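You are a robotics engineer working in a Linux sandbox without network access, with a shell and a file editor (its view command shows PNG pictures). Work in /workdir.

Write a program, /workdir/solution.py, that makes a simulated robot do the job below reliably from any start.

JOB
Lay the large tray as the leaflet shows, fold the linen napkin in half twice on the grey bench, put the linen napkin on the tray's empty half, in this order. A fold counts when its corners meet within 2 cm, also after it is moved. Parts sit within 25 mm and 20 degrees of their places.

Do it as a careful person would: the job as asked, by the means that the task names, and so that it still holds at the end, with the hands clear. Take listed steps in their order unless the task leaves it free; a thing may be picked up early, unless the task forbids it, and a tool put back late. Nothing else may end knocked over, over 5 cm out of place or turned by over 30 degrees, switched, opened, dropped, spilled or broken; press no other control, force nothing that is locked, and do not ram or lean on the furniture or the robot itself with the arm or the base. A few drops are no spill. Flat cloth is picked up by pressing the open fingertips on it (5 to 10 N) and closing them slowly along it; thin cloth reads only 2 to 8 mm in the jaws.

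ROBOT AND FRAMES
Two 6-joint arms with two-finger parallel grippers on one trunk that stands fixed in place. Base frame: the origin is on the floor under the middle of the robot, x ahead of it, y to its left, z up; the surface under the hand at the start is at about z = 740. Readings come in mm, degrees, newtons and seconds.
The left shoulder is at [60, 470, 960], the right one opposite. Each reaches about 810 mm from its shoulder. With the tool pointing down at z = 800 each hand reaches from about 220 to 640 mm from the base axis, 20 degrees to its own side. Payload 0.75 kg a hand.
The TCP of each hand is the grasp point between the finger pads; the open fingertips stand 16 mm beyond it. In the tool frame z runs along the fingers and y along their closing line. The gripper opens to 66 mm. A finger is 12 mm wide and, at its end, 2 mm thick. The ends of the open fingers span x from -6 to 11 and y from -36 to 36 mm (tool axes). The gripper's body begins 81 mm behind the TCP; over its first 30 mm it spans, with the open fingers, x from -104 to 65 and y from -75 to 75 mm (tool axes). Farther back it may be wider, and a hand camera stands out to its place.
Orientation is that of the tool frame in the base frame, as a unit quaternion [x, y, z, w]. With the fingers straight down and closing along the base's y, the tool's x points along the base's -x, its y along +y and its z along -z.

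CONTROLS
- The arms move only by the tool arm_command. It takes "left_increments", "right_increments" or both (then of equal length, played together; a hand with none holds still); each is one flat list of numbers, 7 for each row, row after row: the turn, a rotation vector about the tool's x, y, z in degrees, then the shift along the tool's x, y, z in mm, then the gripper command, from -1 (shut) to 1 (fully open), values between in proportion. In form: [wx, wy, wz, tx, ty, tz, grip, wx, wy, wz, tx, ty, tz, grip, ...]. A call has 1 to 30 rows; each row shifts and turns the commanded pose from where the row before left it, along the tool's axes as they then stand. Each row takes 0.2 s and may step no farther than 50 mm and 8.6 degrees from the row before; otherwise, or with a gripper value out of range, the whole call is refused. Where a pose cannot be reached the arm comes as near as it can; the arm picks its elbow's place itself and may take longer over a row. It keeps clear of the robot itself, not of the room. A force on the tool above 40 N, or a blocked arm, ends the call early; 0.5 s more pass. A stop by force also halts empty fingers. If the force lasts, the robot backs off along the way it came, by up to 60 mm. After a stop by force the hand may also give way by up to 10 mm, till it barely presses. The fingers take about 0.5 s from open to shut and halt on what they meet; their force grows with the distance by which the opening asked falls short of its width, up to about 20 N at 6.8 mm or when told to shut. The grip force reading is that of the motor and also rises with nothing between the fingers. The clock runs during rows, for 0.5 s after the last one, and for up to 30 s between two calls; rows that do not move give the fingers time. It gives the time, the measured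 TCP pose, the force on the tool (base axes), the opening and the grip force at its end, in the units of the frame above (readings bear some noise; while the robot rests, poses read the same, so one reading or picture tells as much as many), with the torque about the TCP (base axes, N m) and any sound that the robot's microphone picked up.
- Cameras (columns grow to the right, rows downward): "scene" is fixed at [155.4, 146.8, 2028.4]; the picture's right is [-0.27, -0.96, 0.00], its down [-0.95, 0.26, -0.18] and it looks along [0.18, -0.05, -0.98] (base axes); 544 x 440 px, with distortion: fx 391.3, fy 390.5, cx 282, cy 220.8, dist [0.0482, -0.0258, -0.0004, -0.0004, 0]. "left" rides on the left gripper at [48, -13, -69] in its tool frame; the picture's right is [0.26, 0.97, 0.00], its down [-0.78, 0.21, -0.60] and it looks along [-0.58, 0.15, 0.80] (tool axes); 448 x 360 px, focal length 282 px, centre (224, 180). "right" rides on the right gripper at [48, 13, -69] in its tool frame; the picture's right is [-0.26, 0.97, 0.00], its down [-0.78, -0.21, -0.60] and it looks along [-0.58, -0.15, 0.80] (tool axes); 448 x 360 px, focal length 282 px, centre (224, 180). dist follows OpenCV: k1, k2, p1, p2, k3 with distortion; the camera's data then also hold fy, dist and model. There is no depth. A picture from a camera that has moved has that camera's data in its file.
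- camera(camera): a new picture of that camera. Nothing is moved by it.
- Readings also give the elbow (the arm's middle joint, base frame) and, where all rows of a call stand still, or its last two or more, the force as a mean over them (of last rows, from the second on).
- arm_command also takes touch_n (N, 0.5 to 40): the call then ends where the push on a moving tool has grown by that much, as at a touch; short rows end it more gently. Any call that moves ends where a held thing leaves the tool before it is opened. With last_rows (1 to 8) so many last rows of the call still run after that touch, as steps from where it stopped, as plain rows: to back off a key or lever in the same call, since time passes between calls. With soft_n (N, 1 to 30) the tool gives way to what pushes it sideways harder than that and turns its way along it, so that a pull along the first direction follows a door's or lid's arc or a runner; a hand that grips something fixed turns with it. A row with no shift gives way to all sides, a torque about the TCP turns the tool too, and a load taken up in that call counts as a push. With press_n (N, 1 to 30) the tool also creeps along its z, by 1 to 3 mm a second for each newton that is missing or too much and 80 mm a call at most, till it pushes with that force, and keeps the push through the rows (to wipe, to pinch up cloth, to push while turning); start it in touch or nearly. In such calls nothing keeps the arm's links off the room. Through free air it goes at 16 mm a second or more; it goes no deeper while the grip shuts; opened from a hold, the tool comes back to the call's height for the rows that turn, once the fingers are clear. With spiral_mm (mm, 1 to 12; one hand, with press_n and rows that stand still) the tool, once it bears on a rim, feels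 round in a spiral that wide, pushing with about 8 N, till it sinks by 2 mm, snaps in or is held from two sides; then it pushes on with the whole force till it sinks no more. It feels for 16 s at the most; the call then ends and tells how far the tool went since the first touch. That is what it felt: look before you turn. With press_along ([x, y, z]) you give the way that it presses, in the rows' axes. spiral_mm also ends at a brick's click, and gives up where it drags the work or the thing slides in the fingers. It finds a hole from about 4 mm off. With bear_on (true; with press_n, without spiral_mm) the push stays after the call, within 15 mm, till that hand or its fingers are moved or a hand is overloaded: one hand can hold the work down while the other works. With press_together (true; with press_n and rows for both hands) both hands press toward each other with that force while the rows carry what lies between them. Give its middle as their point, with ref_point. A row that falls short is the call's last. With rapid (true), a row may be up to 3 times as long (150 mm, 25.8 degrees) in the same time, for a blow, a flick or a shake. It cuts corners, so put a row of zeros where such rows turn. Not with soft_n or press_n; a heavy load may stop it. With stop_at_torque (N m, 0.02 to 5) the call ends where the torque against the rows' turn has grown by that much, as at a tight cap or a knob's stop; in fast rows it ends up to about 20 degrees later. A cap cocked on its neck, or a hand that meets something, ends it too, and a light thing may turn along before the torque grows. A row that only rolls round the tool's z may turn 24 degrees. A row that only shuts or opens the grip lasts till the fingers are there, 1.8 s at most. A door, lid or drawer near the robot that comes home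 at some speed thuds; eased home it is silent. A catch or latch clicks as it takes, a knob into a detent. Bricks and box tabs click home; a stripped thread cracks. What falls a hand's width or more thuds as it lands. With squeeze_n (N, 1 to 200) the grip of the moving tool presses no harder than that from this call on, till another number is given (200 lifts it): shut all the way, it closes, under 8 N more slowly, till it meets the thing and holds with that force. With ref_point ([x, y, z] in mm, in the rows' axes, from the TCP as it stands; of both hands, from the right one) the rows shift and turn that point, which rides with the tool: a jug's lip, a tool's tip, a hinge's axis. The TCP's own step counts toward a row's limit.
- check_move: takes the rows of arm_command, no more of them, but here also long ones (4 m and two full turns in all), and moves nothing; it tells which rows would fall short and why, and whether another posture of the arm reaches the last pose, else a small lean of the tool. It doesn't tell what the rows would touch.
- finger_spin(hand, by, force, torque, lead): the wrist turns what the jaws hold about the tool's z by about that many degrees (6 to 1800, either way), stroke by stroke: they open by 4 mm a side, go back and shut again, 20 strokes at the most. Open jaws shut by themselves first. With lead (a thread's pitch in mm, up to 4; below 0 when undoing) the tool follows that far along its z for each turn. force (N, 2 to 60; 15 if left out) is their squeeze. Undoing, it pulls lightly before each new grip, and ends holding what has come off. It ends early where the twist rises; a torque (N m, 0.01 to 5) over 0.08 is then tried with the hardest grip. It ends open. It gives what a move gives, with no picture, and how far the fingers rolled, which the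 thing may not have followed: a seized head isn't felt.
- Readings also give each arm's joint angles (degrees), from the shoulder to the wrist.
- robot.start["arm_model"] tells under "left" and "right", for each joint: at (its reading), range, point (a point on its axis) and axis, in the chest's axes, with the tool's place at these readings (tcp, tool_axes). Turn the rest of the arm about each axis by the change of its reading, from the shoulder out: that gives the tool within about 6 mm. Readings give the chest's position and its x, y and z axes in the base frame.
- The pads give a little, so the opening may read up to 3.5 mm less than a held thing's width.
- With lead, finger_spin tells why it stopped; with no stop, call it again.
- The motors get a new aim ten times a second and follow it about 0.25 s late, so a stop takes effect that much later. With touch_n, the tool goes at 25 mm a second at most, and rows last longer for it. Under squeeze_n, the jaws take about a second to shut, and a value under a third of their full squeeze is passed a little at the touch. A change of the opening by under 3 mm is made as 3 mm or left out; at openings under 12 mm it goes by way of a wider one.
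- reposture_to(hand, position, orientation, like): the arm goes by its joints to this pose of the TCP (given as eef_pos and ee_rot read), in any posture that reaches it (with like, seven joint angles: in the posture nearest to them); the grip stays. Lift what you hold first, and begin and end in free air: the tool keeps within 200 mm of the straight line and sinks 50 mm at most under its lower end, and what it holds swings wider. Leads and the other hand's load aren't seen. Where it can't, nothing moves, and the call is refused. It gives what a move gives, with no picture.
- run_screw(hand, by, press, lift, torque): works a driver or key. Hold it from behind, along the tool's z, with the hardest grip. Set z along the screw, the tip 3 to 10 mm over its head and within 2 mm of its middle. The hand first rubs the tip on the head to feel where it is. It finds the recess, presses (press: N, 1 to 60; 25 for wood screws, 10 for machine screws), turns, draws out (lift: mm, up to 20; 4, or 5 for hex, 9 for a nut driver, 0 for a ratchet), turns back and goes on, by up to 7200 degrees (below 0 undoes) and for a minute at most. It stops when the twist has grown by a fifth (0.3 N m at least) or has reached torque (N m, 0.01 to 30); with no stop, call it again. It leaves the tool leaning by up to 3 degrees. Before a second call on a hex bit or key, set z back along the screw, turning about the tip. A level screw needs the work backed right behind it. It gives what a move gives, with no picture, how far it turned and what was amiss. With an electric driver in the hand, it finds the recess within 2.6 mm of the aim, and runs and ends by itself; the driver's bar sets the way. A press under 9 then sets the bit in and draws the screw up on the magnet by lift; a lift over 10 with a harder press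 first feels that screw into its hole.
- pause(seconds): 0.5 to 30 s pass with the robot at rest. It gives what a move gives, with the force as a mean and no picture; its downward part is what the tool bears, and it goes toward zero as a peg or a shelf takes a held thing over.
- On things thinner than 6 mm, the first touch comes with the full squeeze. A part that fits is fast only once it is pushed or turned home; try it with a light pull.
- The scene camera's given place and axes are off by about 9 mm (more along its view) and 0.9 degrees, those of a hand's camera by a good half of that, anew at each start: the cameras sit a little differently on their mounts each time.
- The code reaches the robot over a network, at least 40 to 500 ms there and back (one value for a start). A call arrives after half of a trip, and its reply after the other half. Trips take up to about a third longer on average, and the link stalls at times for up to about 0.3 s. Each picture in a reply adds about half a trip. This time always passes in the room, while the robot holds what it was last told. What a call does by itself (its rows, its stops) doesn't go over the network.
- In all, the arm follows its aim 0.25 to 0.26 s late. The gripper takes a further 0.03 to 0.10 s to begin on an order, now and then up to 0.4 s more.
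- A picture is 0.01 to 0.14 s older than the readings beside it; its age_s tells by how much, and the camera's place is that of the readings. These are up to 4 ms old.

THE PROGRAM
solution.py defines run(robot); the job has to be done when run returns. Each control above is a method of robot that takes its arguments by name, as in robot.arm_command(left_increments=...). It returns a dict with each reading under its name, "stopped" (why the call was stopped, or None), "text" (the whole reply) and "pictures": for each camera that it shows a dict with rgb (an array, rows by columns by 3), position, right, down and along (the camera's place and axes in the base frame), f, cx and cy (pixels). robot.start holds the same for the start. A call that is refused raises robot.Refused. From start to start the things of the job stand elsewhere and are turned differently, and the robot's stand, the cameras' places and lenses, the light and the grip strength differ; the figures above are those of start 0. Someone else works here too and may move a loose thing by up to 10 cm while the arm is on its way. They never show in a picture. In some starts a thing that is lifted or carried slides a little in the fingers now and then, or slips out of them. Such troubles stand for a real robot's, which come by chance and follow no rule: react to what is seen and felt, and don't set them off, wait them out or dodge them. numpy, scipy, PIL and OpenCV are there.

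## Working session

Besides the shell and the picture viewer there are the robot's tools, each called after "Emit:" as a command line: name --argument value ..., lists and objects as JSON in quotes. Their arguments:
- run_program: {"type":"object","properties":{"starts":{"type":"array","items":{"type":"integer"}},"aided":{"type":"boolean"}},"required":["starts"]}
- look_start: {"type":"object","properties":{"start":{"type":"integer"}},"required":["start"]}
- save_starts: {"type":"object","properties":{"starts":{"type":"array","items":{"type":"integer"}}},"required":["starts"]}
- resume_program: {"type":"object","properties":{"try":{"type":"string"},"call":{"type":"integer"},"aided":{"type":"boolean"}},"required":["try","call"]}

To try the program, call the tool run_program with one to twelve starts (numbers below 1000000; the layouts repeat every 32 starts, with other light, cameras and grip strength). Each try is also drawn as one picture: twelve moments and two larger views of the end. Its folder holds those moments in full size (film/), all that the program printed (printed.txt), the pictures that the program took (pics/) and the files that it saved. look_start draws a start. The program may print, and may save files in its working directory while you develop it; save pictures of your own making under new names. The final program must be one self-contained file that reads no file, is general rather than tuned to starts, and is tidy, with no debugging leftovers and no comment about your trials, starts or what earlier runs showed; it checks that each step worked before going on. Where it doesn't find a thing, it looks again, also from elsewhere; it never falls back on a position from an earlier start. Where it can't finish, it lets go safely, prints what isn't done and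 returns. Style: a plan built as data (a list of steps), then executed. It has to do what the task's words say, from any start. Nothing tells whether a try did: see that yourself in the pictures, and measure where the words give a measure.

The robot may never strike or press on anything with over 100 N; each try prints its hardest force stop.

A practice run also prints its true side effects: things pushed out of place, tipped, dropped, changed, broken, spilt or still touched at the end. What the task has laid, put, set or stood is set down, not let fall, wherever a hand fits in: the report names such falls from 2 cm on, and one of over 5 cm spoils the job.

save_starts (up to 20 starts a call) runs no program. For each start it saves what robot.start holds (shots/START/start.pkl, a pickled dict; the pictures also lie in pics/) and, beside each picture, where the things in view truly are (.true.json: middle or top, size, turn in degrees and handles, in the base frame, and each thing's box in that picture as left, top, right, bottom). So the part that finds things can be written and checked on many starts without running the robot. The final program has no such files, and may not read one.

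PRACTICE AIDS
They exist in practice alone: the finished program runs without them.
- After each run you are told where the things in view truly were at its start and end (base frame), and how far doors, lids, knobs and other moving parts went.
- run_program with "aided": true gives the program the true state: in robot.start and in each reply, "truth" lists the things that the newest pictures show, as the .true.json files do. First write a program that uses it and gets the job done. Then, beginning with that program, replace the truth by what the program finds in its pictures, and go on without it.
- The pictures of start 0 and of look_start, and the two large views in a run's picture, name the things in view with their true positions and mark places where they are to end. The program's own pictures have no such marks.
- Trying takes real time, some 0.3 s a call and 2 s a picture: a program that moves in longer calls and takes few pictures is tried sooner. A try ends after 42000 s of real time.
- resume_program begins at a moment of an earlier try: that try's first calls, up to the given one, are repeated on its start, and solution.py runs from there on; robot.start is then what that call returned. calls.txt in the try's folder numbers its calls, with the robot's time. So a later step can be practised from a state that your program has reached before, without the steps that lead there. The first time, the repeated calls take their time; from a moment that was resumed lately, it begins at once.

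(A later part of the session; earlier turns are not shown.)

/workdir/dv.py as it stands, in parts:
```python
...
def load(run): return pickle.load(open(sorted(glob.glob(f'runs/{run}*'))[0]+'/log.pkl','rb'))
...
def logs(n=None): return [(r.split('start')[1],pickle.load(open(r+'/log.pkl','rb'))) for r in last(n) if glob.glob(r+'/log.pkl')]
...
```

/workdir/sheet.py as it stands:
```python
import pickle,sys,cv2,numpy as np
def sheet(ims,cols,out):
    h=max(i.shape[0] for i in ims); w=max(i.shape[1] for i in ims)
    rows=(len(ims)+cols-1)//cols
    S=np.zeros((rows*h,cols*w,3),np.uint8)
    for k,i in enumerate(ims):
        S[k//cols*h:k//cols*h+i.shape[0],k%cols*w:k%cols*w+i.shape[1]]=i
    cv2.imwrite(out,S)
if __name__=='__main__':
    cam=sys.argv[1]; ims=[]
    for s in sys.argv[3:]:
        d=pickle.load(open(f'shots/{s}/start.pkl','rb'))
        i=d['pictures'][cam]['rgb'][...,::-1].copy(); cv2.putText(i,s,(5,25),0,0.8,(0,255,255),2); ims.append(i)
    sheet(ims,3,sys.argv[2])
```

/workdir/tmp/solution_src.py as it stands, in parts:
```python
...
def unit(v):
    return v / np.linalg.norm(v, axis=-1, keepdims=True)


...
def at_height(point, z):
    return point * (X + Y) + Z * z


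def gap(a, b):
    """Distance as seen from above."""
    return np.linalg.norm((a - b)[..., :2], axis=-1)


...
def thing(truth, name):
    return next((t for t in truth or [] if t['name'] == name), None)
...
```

```bash
cd /workdir && cat vw.py | head -40; python3 vw.py 027 1,43,65,97,128,11 4 0.9 end2:right end3
```

```text
# vw.py run|- starts|- cols scale sel...   sel: index, a:b, tag or tag/cam-letter
from dv import *
run,starts,cols,sc,*sel=sys.argv[1:]; ims=[]
for s,L in logs(None if run=='-' else run):
    if starts!='-' and s not in starts.split(','): continue
    idx=[]
    for q in sel or [':']:
        if ':' in q: a,b=q.split(':'); idx+=list(range(len(L)))[int(a) if a else None:int(b) if b else None]
        elif q.lstrip('-').isdigit(): idx.append(int(q)%len(L))
        else:
            t,c=(q.split('/')+[''])[:2]; idx+=[i for i,l in enumerate(L) if l['tag'].startswith(t) and l['cam'].startswith(c)]
    ims+=[tile(L[i],float(sc),f'{s}:{i}') for i in sorted(set(idx))]
sheet(ims,int(cols),'tmp/a.png')Traceback (most recent call last):
  File "/workdir/vw.py", line 8, in <module>
    if ':' in q: a,b=q.split(':'); idx+=list(range(len(L)))[int(a) if a else None:int(b) if b else None]
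                                                            ~~~^^^
ValueError: invalid literal for int() with base 10: 'end2'
```

```bash
cd /workdir
python3 vw.py 027 1,43,65,97,128,11 4 0.9 end2/r end3
```

```text
(no output)
```

View /workdir/tmp/a.png

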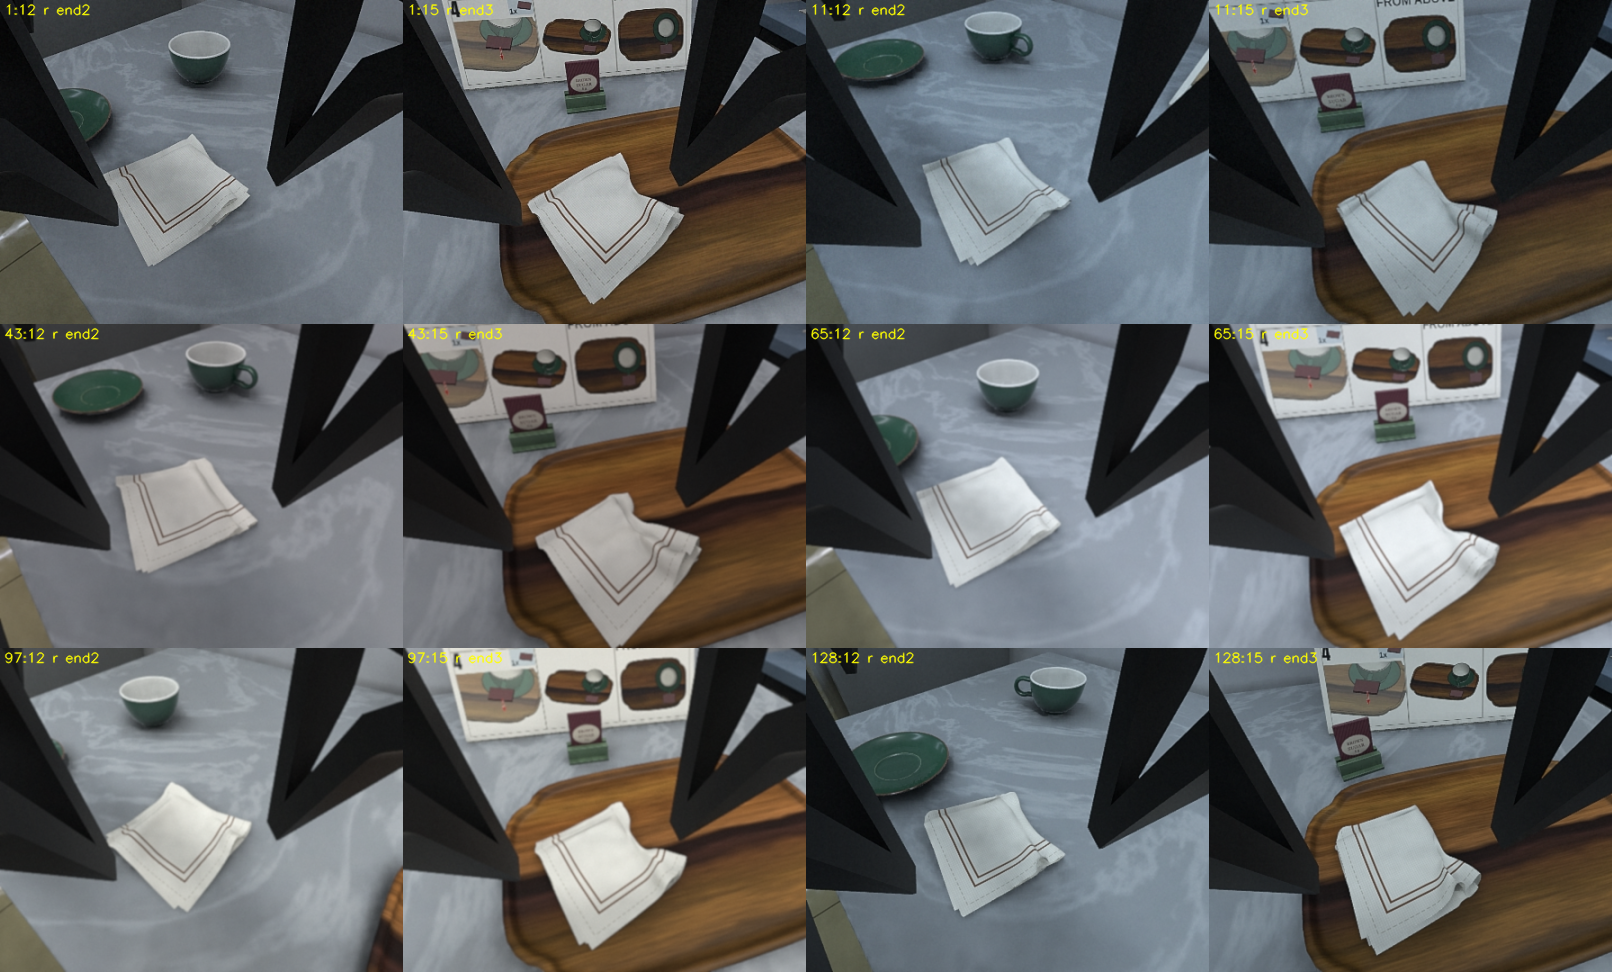

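```bash
cd /workdir && cat dv.py; ls shots/0 shots/0/pics; python3 - <<'E'
import cv2,numpy as np
ims=[cv2.imread(f'shots/{n}/pics/000_scene.png') for n in range(16)]
ims=[cv2.resize(i,(500,404),interpolation=cv2.INTER_AREA) for i in ims]
for n,i in enumerate(ims): cv2.putText(i,str(n),(4,18),0,0.6,(0,255,255),2)
cv2.imwrite('tmp/a.png',np.vstack([np.hstack(ims[k:k+4]) for k in range(0,16,4)]))
E
```

```text
import glob,sys,time
src=''.join(open(f).read() for f in sorted(glob.glob('src/[a-y]_*.py')))
src=src.replace('__CAL__','{}').replace('__STATE__','None')
exec(compile(src,'solution_src','exec'))
open('tmp/solution_src.py','w').write(src)
from sheet import sheet
def load(run): return pickle.load(open(sorted(glob.glob(f'runs/{run}*'))[0]+'/log.pkl','rb'))
def arm_of(l,name=None):
    a=Arm.__new__(Arm); a.__dict__.update(l['arms'][name or l['cam']]); return a
def view_of(l):
    v=View(l['pic'])
    if l['cam']=='scene': return v.shifted(l['scene_error'])
    a=arm_of(l); return a.calibrated(v,a.angles,a.errors)
def canvas(v,sc=1):
    return cv2.resize(v.rgb[...,::-1].astype(np.uint8),None,fx=sc,fy=sc,interpolation=cv2.INTER_CUBIC)
def dots(im,px,col=(0,0,255),sc=1,r=1):
    for p in np.reshape(px,(-1,2)):
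        if np.all(np.abs(p)<3000): cv2.circle(im,tuple(np.int32(((p+.5)*sc-.5)*16)),int(r*16),col,-1,cv2.LINE_AA,4)
def last(n=None):
    n=n or sorted(glob.glob('runs/*/log.pkl'))[-1].split('/')[1][:3]
    return sorted(glob.glob(f'runs/{n}*'),key=lambda r:int(r.split('start')[1].split('_')[0]))
def logs(n=None): return [(r.split('start')[1],pickle.load(open(r+'/log.pkl','rb'))) for r in last(n) if glob.glob(r+'/log.pkl')]
def tile(l,sc,label=''):
    im=l['pic']['rgb'][...,::-1].copy()
    im=cv2.rotate(im,cv2.ROTATE_180) if l['cam']!='scene' else cv2.resize(im,(448,360),interpolation=cv2.INTER_AREA)
    im=cv2.resize(im,None,fx=sc,fy=sc,interpolation=cv2.INTER_AREA if sc<1 else cv2.INTER_CUBIC)
    cv2.putText(im,f"{label} {l['cam'][0]} {l['tag']}",(4,14),0,0.45,(0,255,255),1,cv2.LINE_AA); return im
shots/0:
pics
start.pkl

shots/0/pics:
000_left.json
000_left.png
000_left.true.json
000_right.json
000_right.png
000_right.true.json
000_scene.json
000_scene.png
000_scene.true.json
```

View /workdir/tmp/a.png

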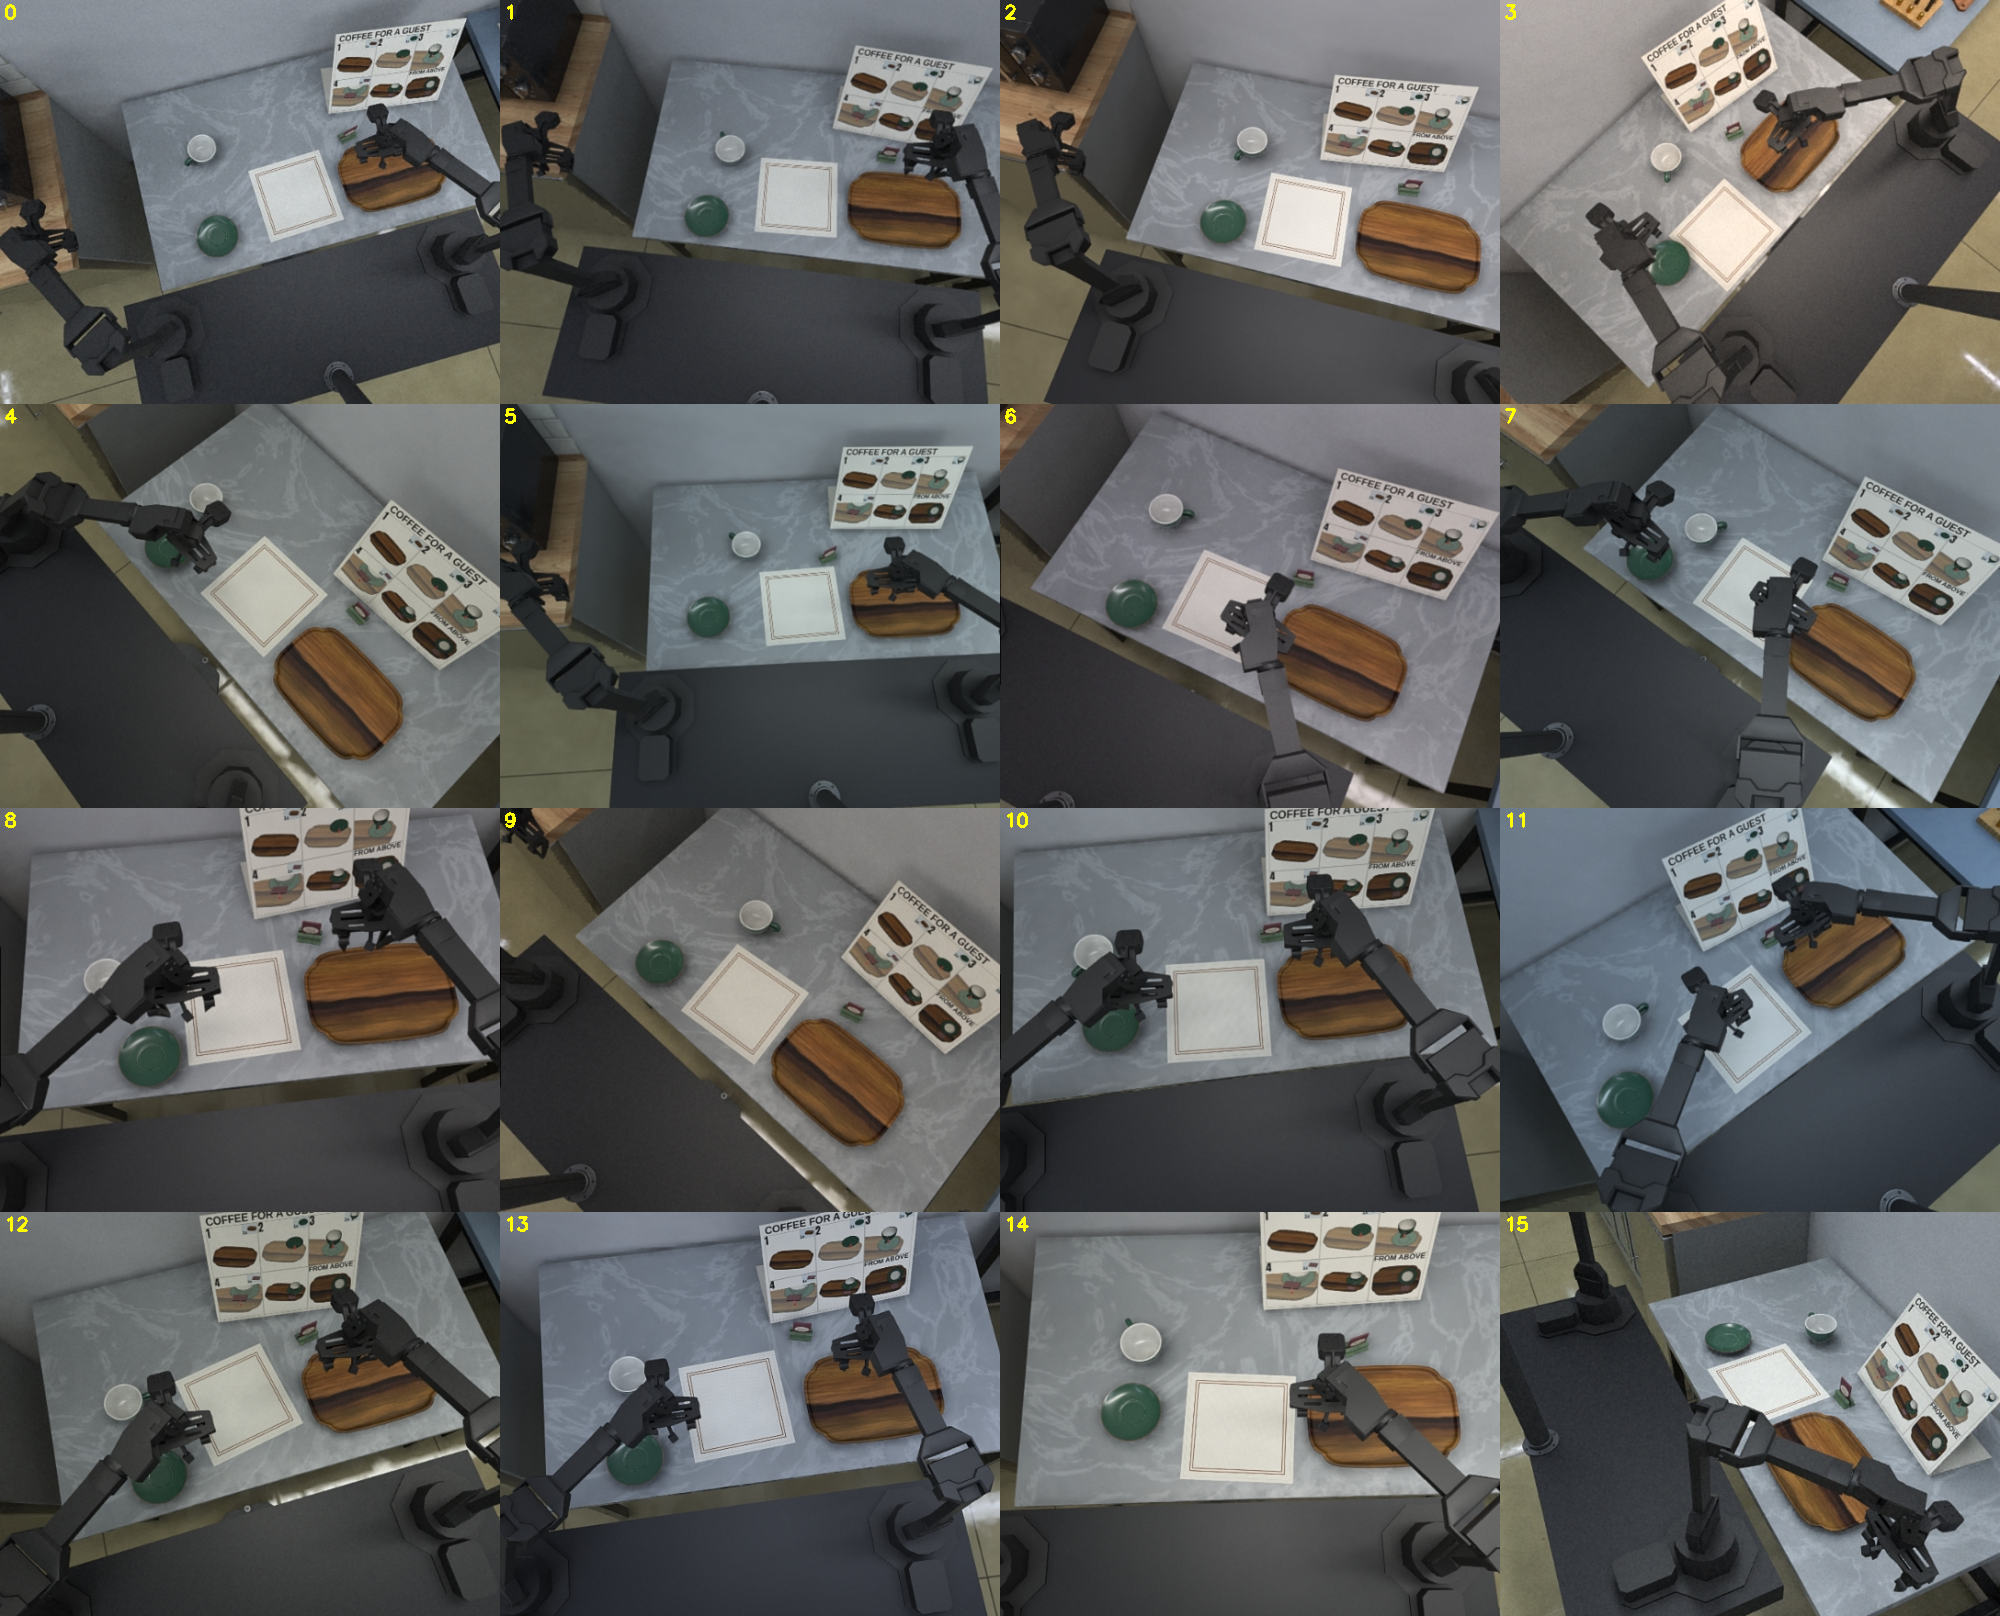

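```bash
cd /workdir && python3 - <<'E'
from dv import *
ims=[]
for s,L in logs('027'):
    if s in('65','97','11','128'):
        l=[l for l in L if l['tag']=='end3'][0]; im=cv2.rotate(l['pic']['rgb'][...,::-1].copy(),cv2.ROTATE_180)[:160,40:360]
        ims.append(cv2.resize(im,None,fx=2.6,fy=2.6,interpolation=cv2.INTER_CUBIC))
cv2.imwrite('tmp/a.png',np.vstack([np.hstack(ims[:2]),np.hstack(ims[2:])]))
import json
for t in L[-1]['truth']: print(t)
print(json.load(open('shots/1/pics/000_scene.true.json')))
E
```

```text
{'name': 'green saucer', 'centre': [337.0, 254.0, 751.0], 'size': [153.0, 153.0, 21.0], 'yaw': -117.0, 'tilt': 0, 'foot_top_z': [740.0, 761.0]}
{'name': 'green cup', 'centre': [594.0, 213.0, 771.0], 'size': [137.0, 104.0, 63.0], 'yaw': 32.0, 'tilt': 0, 'foot_top_z': [740.0, 803.0], 'handles': [[648.0, 246.0, 777.0]]}
{'name': 'sugar sachet', 'centre': [635.0, -357.0, 781.0], 'size': [50.0, 72.0, 5.0], 'yaw': -95.0, 'tilt': 90, 'foot_top_z': [745.0, 817.0]}
{'name': 'linen napkin', 'centre': [434.0, 54.0, 743.0], 'corners': [[294.0, 34.0, 759.0], [355.0, -71.0, 740.0], [585.0, 57.0, 740.0], [526.0, 165.0, 745.0]], 'top_z': 759.0, 'own_corners': [[585.0, 57.0, 740.0], [355.0, -71.0, 740.0], [350.0, -65.0, 741.0], [578.0, 65.0, 741.0]], 'lies_open': 0.44}
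{'name': 'grey bench', 'top': [610.0, -150.0, 740.0], 'size': [1280.0, 720.0], 'yaw': -90.0}
{'name': "tray's empty half", 'top': [440.0, -332.0, 748.0], 'size': [174.0, 190.0], 'yaw': -90.0}
{'name': 'large wooden tray', 'centre': [440.0, -415.0, 748.0], 'size': [381.0, 266.0, 16.0], 'yaw': -90.0, 'tilt': 0, 'foot_top_z': [740.0, 756.0]}
{'name': 'sugar holder', 'centre': [635.0, -357.0, 752.0], 'size': [64.0, 40.0, 24.0], 'yaw': -95.0, 'tilt': 0, 'foot_top_z': [740.0, 764.0]}
{'time_s': 0.0, 'things': [{'name': 'green saucer', 'centre': [337.0, 254.0, 751.0], 'size': [153.0, 153.0, 21.0], 'yaw': -117.0, 'tilt': 0, 'foot_top_z': [740.0, 761.0], 'box': [200, 212, 249, 258]}, {'name': 'green cup', 'centre': [594.0, 213.0, 771.0], 'size': [137.0, 104.0, 63.0], 'yaw': 32.0, 'tilt': 0, 'foot_top_z': [740.0, 803.0], 'handles': [[648.0, 246.0, 777.0]], 'box': [234, 143, 266, 179]}, {'name': 'sugar sachet', 'centre': [635.0, -357.0, 781.0], 'size': [50.0, 72.0, 5.0], 'yaw': -95.0, 'tilt': 90, 'foot_top_z': [745.0, 817.0], 'box': [413, 159, 435, 171]}, {'name': 'linen napkin', 'centre': [450.0, -50.0, 740.0], 'corners': [[305.0, 85.0, 740.0], [315.0, -195.0, 740.0], [595.0, -185.0, 740.0], [585.0, 95.0, 740.0]], 'top_z': 740.0, 'own_corners': [[305.0, 85.0, 740.0], [315.0, -195.0, 740.0], [595.0, -185.0, 740.0], [585.0, 95.0, 740.0]], 'lies_open': 1.0, 'box': [277, 172, 367, 259]}, {'name': 'grey bench', 'top': [610.0, -150.0, 740.0], 'size': [1280.0, 720.0], 'yaw': -90.0}, {'name': "tray's empty half", 'top': [440.0, -332.0, 748.0], 'size': [174.0, 190.0], 'yaw': -90.0}, {'name': 'microwave timer dial', 'centre': [600.0, 827.0, 1007.0], 'handles': [[600.0, 827.0, 1007.0]], 'moves': 'turns', 'axis': [1.0, 0.0, 0.0], 'pivot': [614.0, 827.0, 1007.0], 'now': 0.0, 'shut_open': [0.0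, 300.0], 'box': [14, 89, 32, 107]}, {'name': 'microwave power dial', 'centre': [600.0, 827.0, 1104.0], 'handles': [[600.0, 827.0, 1104.0]], 'moves': 'turns', 'axis': [1.0, 0.0, 0.0], 'pivot': [614.0, 827.0, 1104.0], 'now': 180.0, 'shut_open': [0.0, 180.0], 'box': [-2, 66, 9, 86]}, {'name': 'large wooden tray', 'centre': [440.0, -415.0, 748.0], 'size': [381.0, 266.0, 16.0], 'yaw': -90.0, 'tilt': 0, 'foot_top_z': [740.0, 756.0], 'box': [378, 186, 502, 272]}, {'name': 'sugar holder', 'centre': [635.0, -357.0, 752.0], 'size': [64.0, 40.0, 24.0], 'yaw': -95.0, 'tilt': 0, 'foot_top_z': [740.0, 764.0], 'box': [409, 164, 432, 179]}, {'name': 'leaflet', 'centre': [806.0, -377.0, 873.0], 'size': [420.0, 193.0, 265.0], 'yaw': -96.0, 'tilt': 0, 'foot_top_z': [740.0, 1005.0], 'box': [362, 48, 536, 156]}]}
```

View /workdir/tmp/a.png

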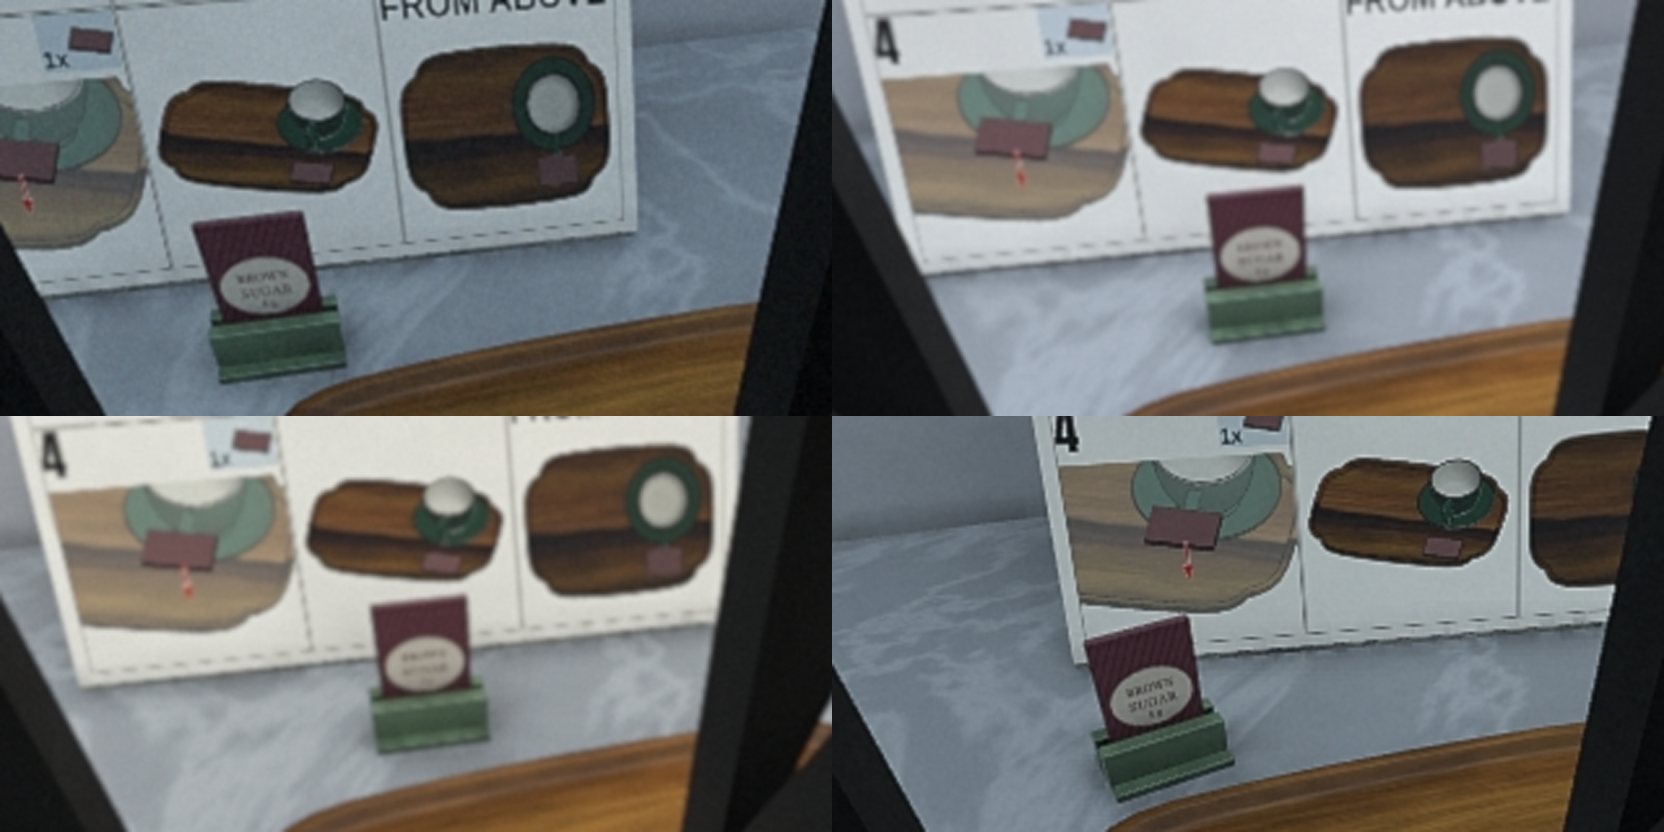

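```bash
cd /workdir && python3 - <<'E'
import cv2
im=cv2.imread('start0/pics/000_scene.png'); print(im.shape)
cv2.imwrite('tmp/a.png',cv2.resize(im,None,fx=2,fy=2,interpolation=cv2.INTER_CUBIC))
E
ls start0 start0/pics; cat start0/pics/000_scene.json | head -c 1500
```

```text
(440, 544, 3)
start0:
pics

start0/pics:
000_left.json
000_left.png
000_right.json
000_right.png
000_scene.json
000_scene.png
{"position": [155.4, 146.8, 2028.4], "right": [-0.268, -0.9634, 0.0], "down": [-0.9473, 0.2635, -0.1822], "along": [0.1755, -0.0488, -0.9833], "f": 391.3, "cx": 282.0, "cy": 220.8, "fy": 390.5, "dist": [0.0482, -0.0258, -0.0004, -0.0004, 0], "model": "radial", "age_s": 0.105}
```

View /workdir/tmp/a.png

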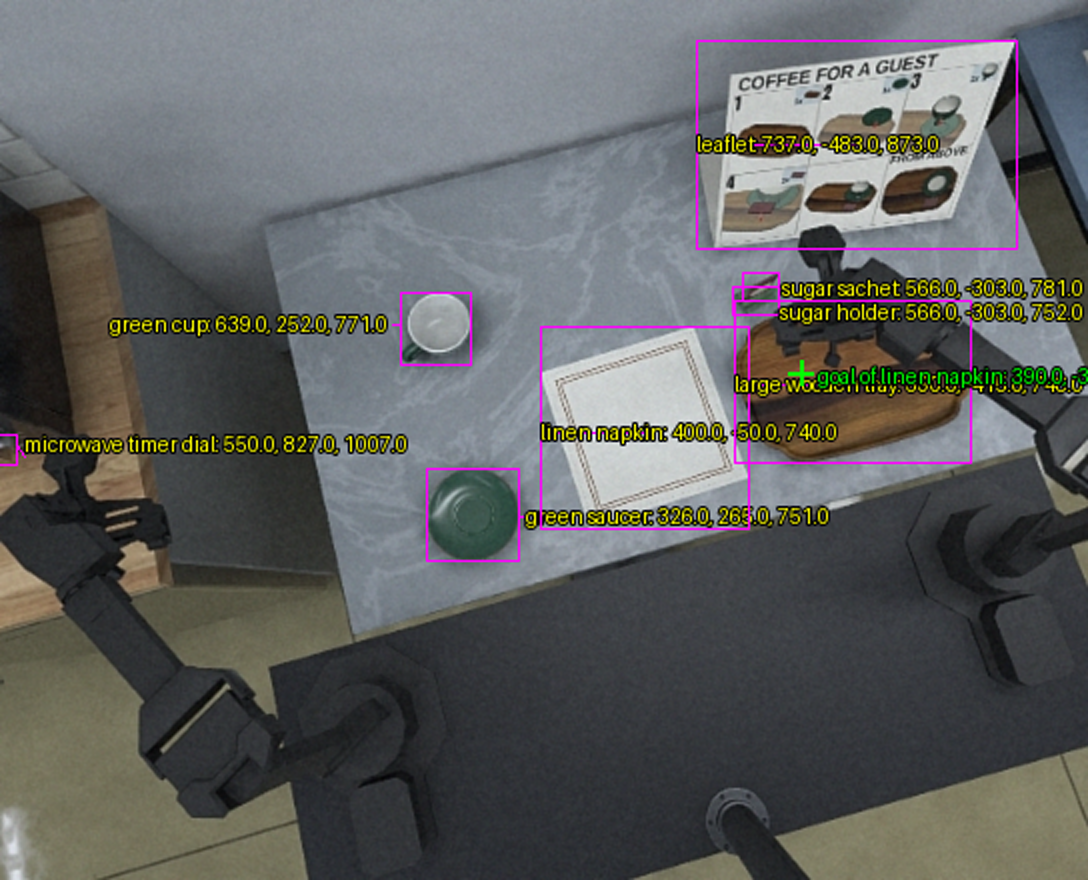

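```bash
cd /workdir && cat > an10.py <<'E'
from dv import *
I=lambda v:np.round(v).astype(int)
for s,L in logs(sys.argv[1] if len(sys.argv)>1 else None):
    out=[]
    for tag in('end2','shut3','laid3','end3'):
        ls=[l for l in L if l['tag']==tag and thing(l['truth'],'linen napkin')]
        if not ls: continue
        l=ls[-1]; t=thing(l['truth'],'linen napkin'); c=np.array(t['own_corners']); m=c.mean(0); r=unit(at_height(m-t['centre'],0)); u=np.cross(Z,r)
        out.append(f"{tag} r{I((c-m)@r)} t{I((c-m)@u)} d{I(gap(m,np.array(t['centre'])))} s{round(np.linalg.norm(c[:,None]-c,axis=2).max())} z{t['top_z']:.0f}")
    print(s,' | '.join(out).replace('[ ','[').replace('  ',' '))
E
python3 an10.py 027; python3 vw.py 027 1,65,11 6 0.7 shut2/r hang2 laid/r shut3 laid3
```

```text
0 end2 r[-35 -8 23 21] t[ 0 -97 57 40] d64 s157 z780 | shut3 r[-34 -8 20 21] t[-3 -99 60 41] d63 s161 z781 | laid3 r[-8 -10  6 12] t[-20 -96 63 53] d69 s159 z786 | end3 r[-10 -10  9 11] t[-19 -95 62 53] d69 s158 z786
1 end2 r[2 3 -1 -5] t[1 -3 4 -2] d91 s8 z758 | shut3 r[2 4 0 -5] t[1 -3 5 -3] d90 s10 z761 | laid3 r[3 2 -2 -3] t[2 0 5 -8] d90 s14 z790 | end3 r[3 3 -2 -3] t[1 -2 9 -8] d89 s18 z769
11 end2 r[2 -3 1 0] t[-5 -9 11 4] d90 s20 z761 | shut3 r[1 -3 1 1] t[-7 -12 15  3] d88 s28 z776 | laid3 r[4 -5 -2 3] t[-8 -12 21 -1] d88 s33 z782 | end3 r[3 -4 -1 2] t[-8 -11 20  0] d88 s31 z774
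32 
33 end2 r[-1 6 3 -8] t[-22 -12 19 16] d89 s41 z763 | shut3 r[-1 6 2 -7] t[-24 -13 22 14] d87 s47 z763 | laid3 r[0 5 1 -6] t[-22 -11 21 12] d88 s43 z781 | end3 r[-1 6 2 -7] t[-22 -11 21 13] d89 s43 z771
43 end2 r[2 0 1 -3] t[-7 4 0 2] d90 s11 z759 | shut3 r[2 2 2 -5] t[-9 3 6 0] d86 s16 z769 | laid3 r[3 0 0 -2] t[-6 2 2 2] d86 s10 z810 | end3 r[3 0 0 -4] t[-5 2 -1 4] d88 s11 z774
64 end2 r[-1 3 3 -6] t[ 0 -12 10  2] d89 s23 z764 | shut3 r[0 2 5 -7] t[ 0 -13 11  1] d87 s24 z769 | laid3 r[0 3 3 -6] t[-2 -15 15  2] d87 s30 z787 | end3 r[-1 3 4 -6] t[-2 -16 18  1] d88 s34 z771
65 end2 r[-1 2 3 -5] t[3 -6 0 3] d92 s12 z757 | shut3 r[-1 3 6 -8] t[4 -7 0 4] d89 s16 z765 | laid3 r[0 3 3 -7] t[ 1 -10  4  5] d88 s18 z791 | end3 r[0 4 4 -7] t[ 3 -10  1  6] d89 s19 z770
96 end2 r[-3 -1 5 -1] t[-16  6  9  1] d91 s27 z756 | shut3 r[-3 -1 6 -2] t[-15  6  7  2] d88 s24 z772 | laid3 r[-1 -3 3 1] t[-15  9  9 -3] d89 s24 z789 | end3 r[-1 -3 4 0] t[-16  7 10 -2] d89 s26 z777
97 end2 r[-1 0 4 -3] t[-6 2 6 -1] d90 s13 z758 | shut3 r[0 0 3 -3] t[-7 0 6 1] d89 s13 z771 | laid3 r[1 -2 2 -2] t[-6 0 5 1] d88 s12 z791 | end3 r[1 -1 2 -2] t[-6 0 6 0] d89 s12 z769
128 end2 r[ 6  3  6 -15] t[-2 -10  1 11] d86 s27 z762 | shut3 r[ 5  3  6 -14] t[-1 -11  1 11] d84 s28 z769 | laid3 r[4 -4 0 -1] t[8 -9 2 -1] d88 s19 z783 | end3 r[4 -3 0 -1] t[8 -9 3 -1] d88 s18 z772
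129 end2 r[6 3 -5 -4] t[132 -131 -132 130] d66 s265 z759 | shut3 r[6 3 -5 -4] t[132 -131 -132 130] d66 s265 z759 | laid3 r[6 3 -5 -4] t[132 -131 -132 130] d66 s265 z759 | end3 r[6 3 -5 -4] t[132 -131 -132 130] d66 s265 z759
```

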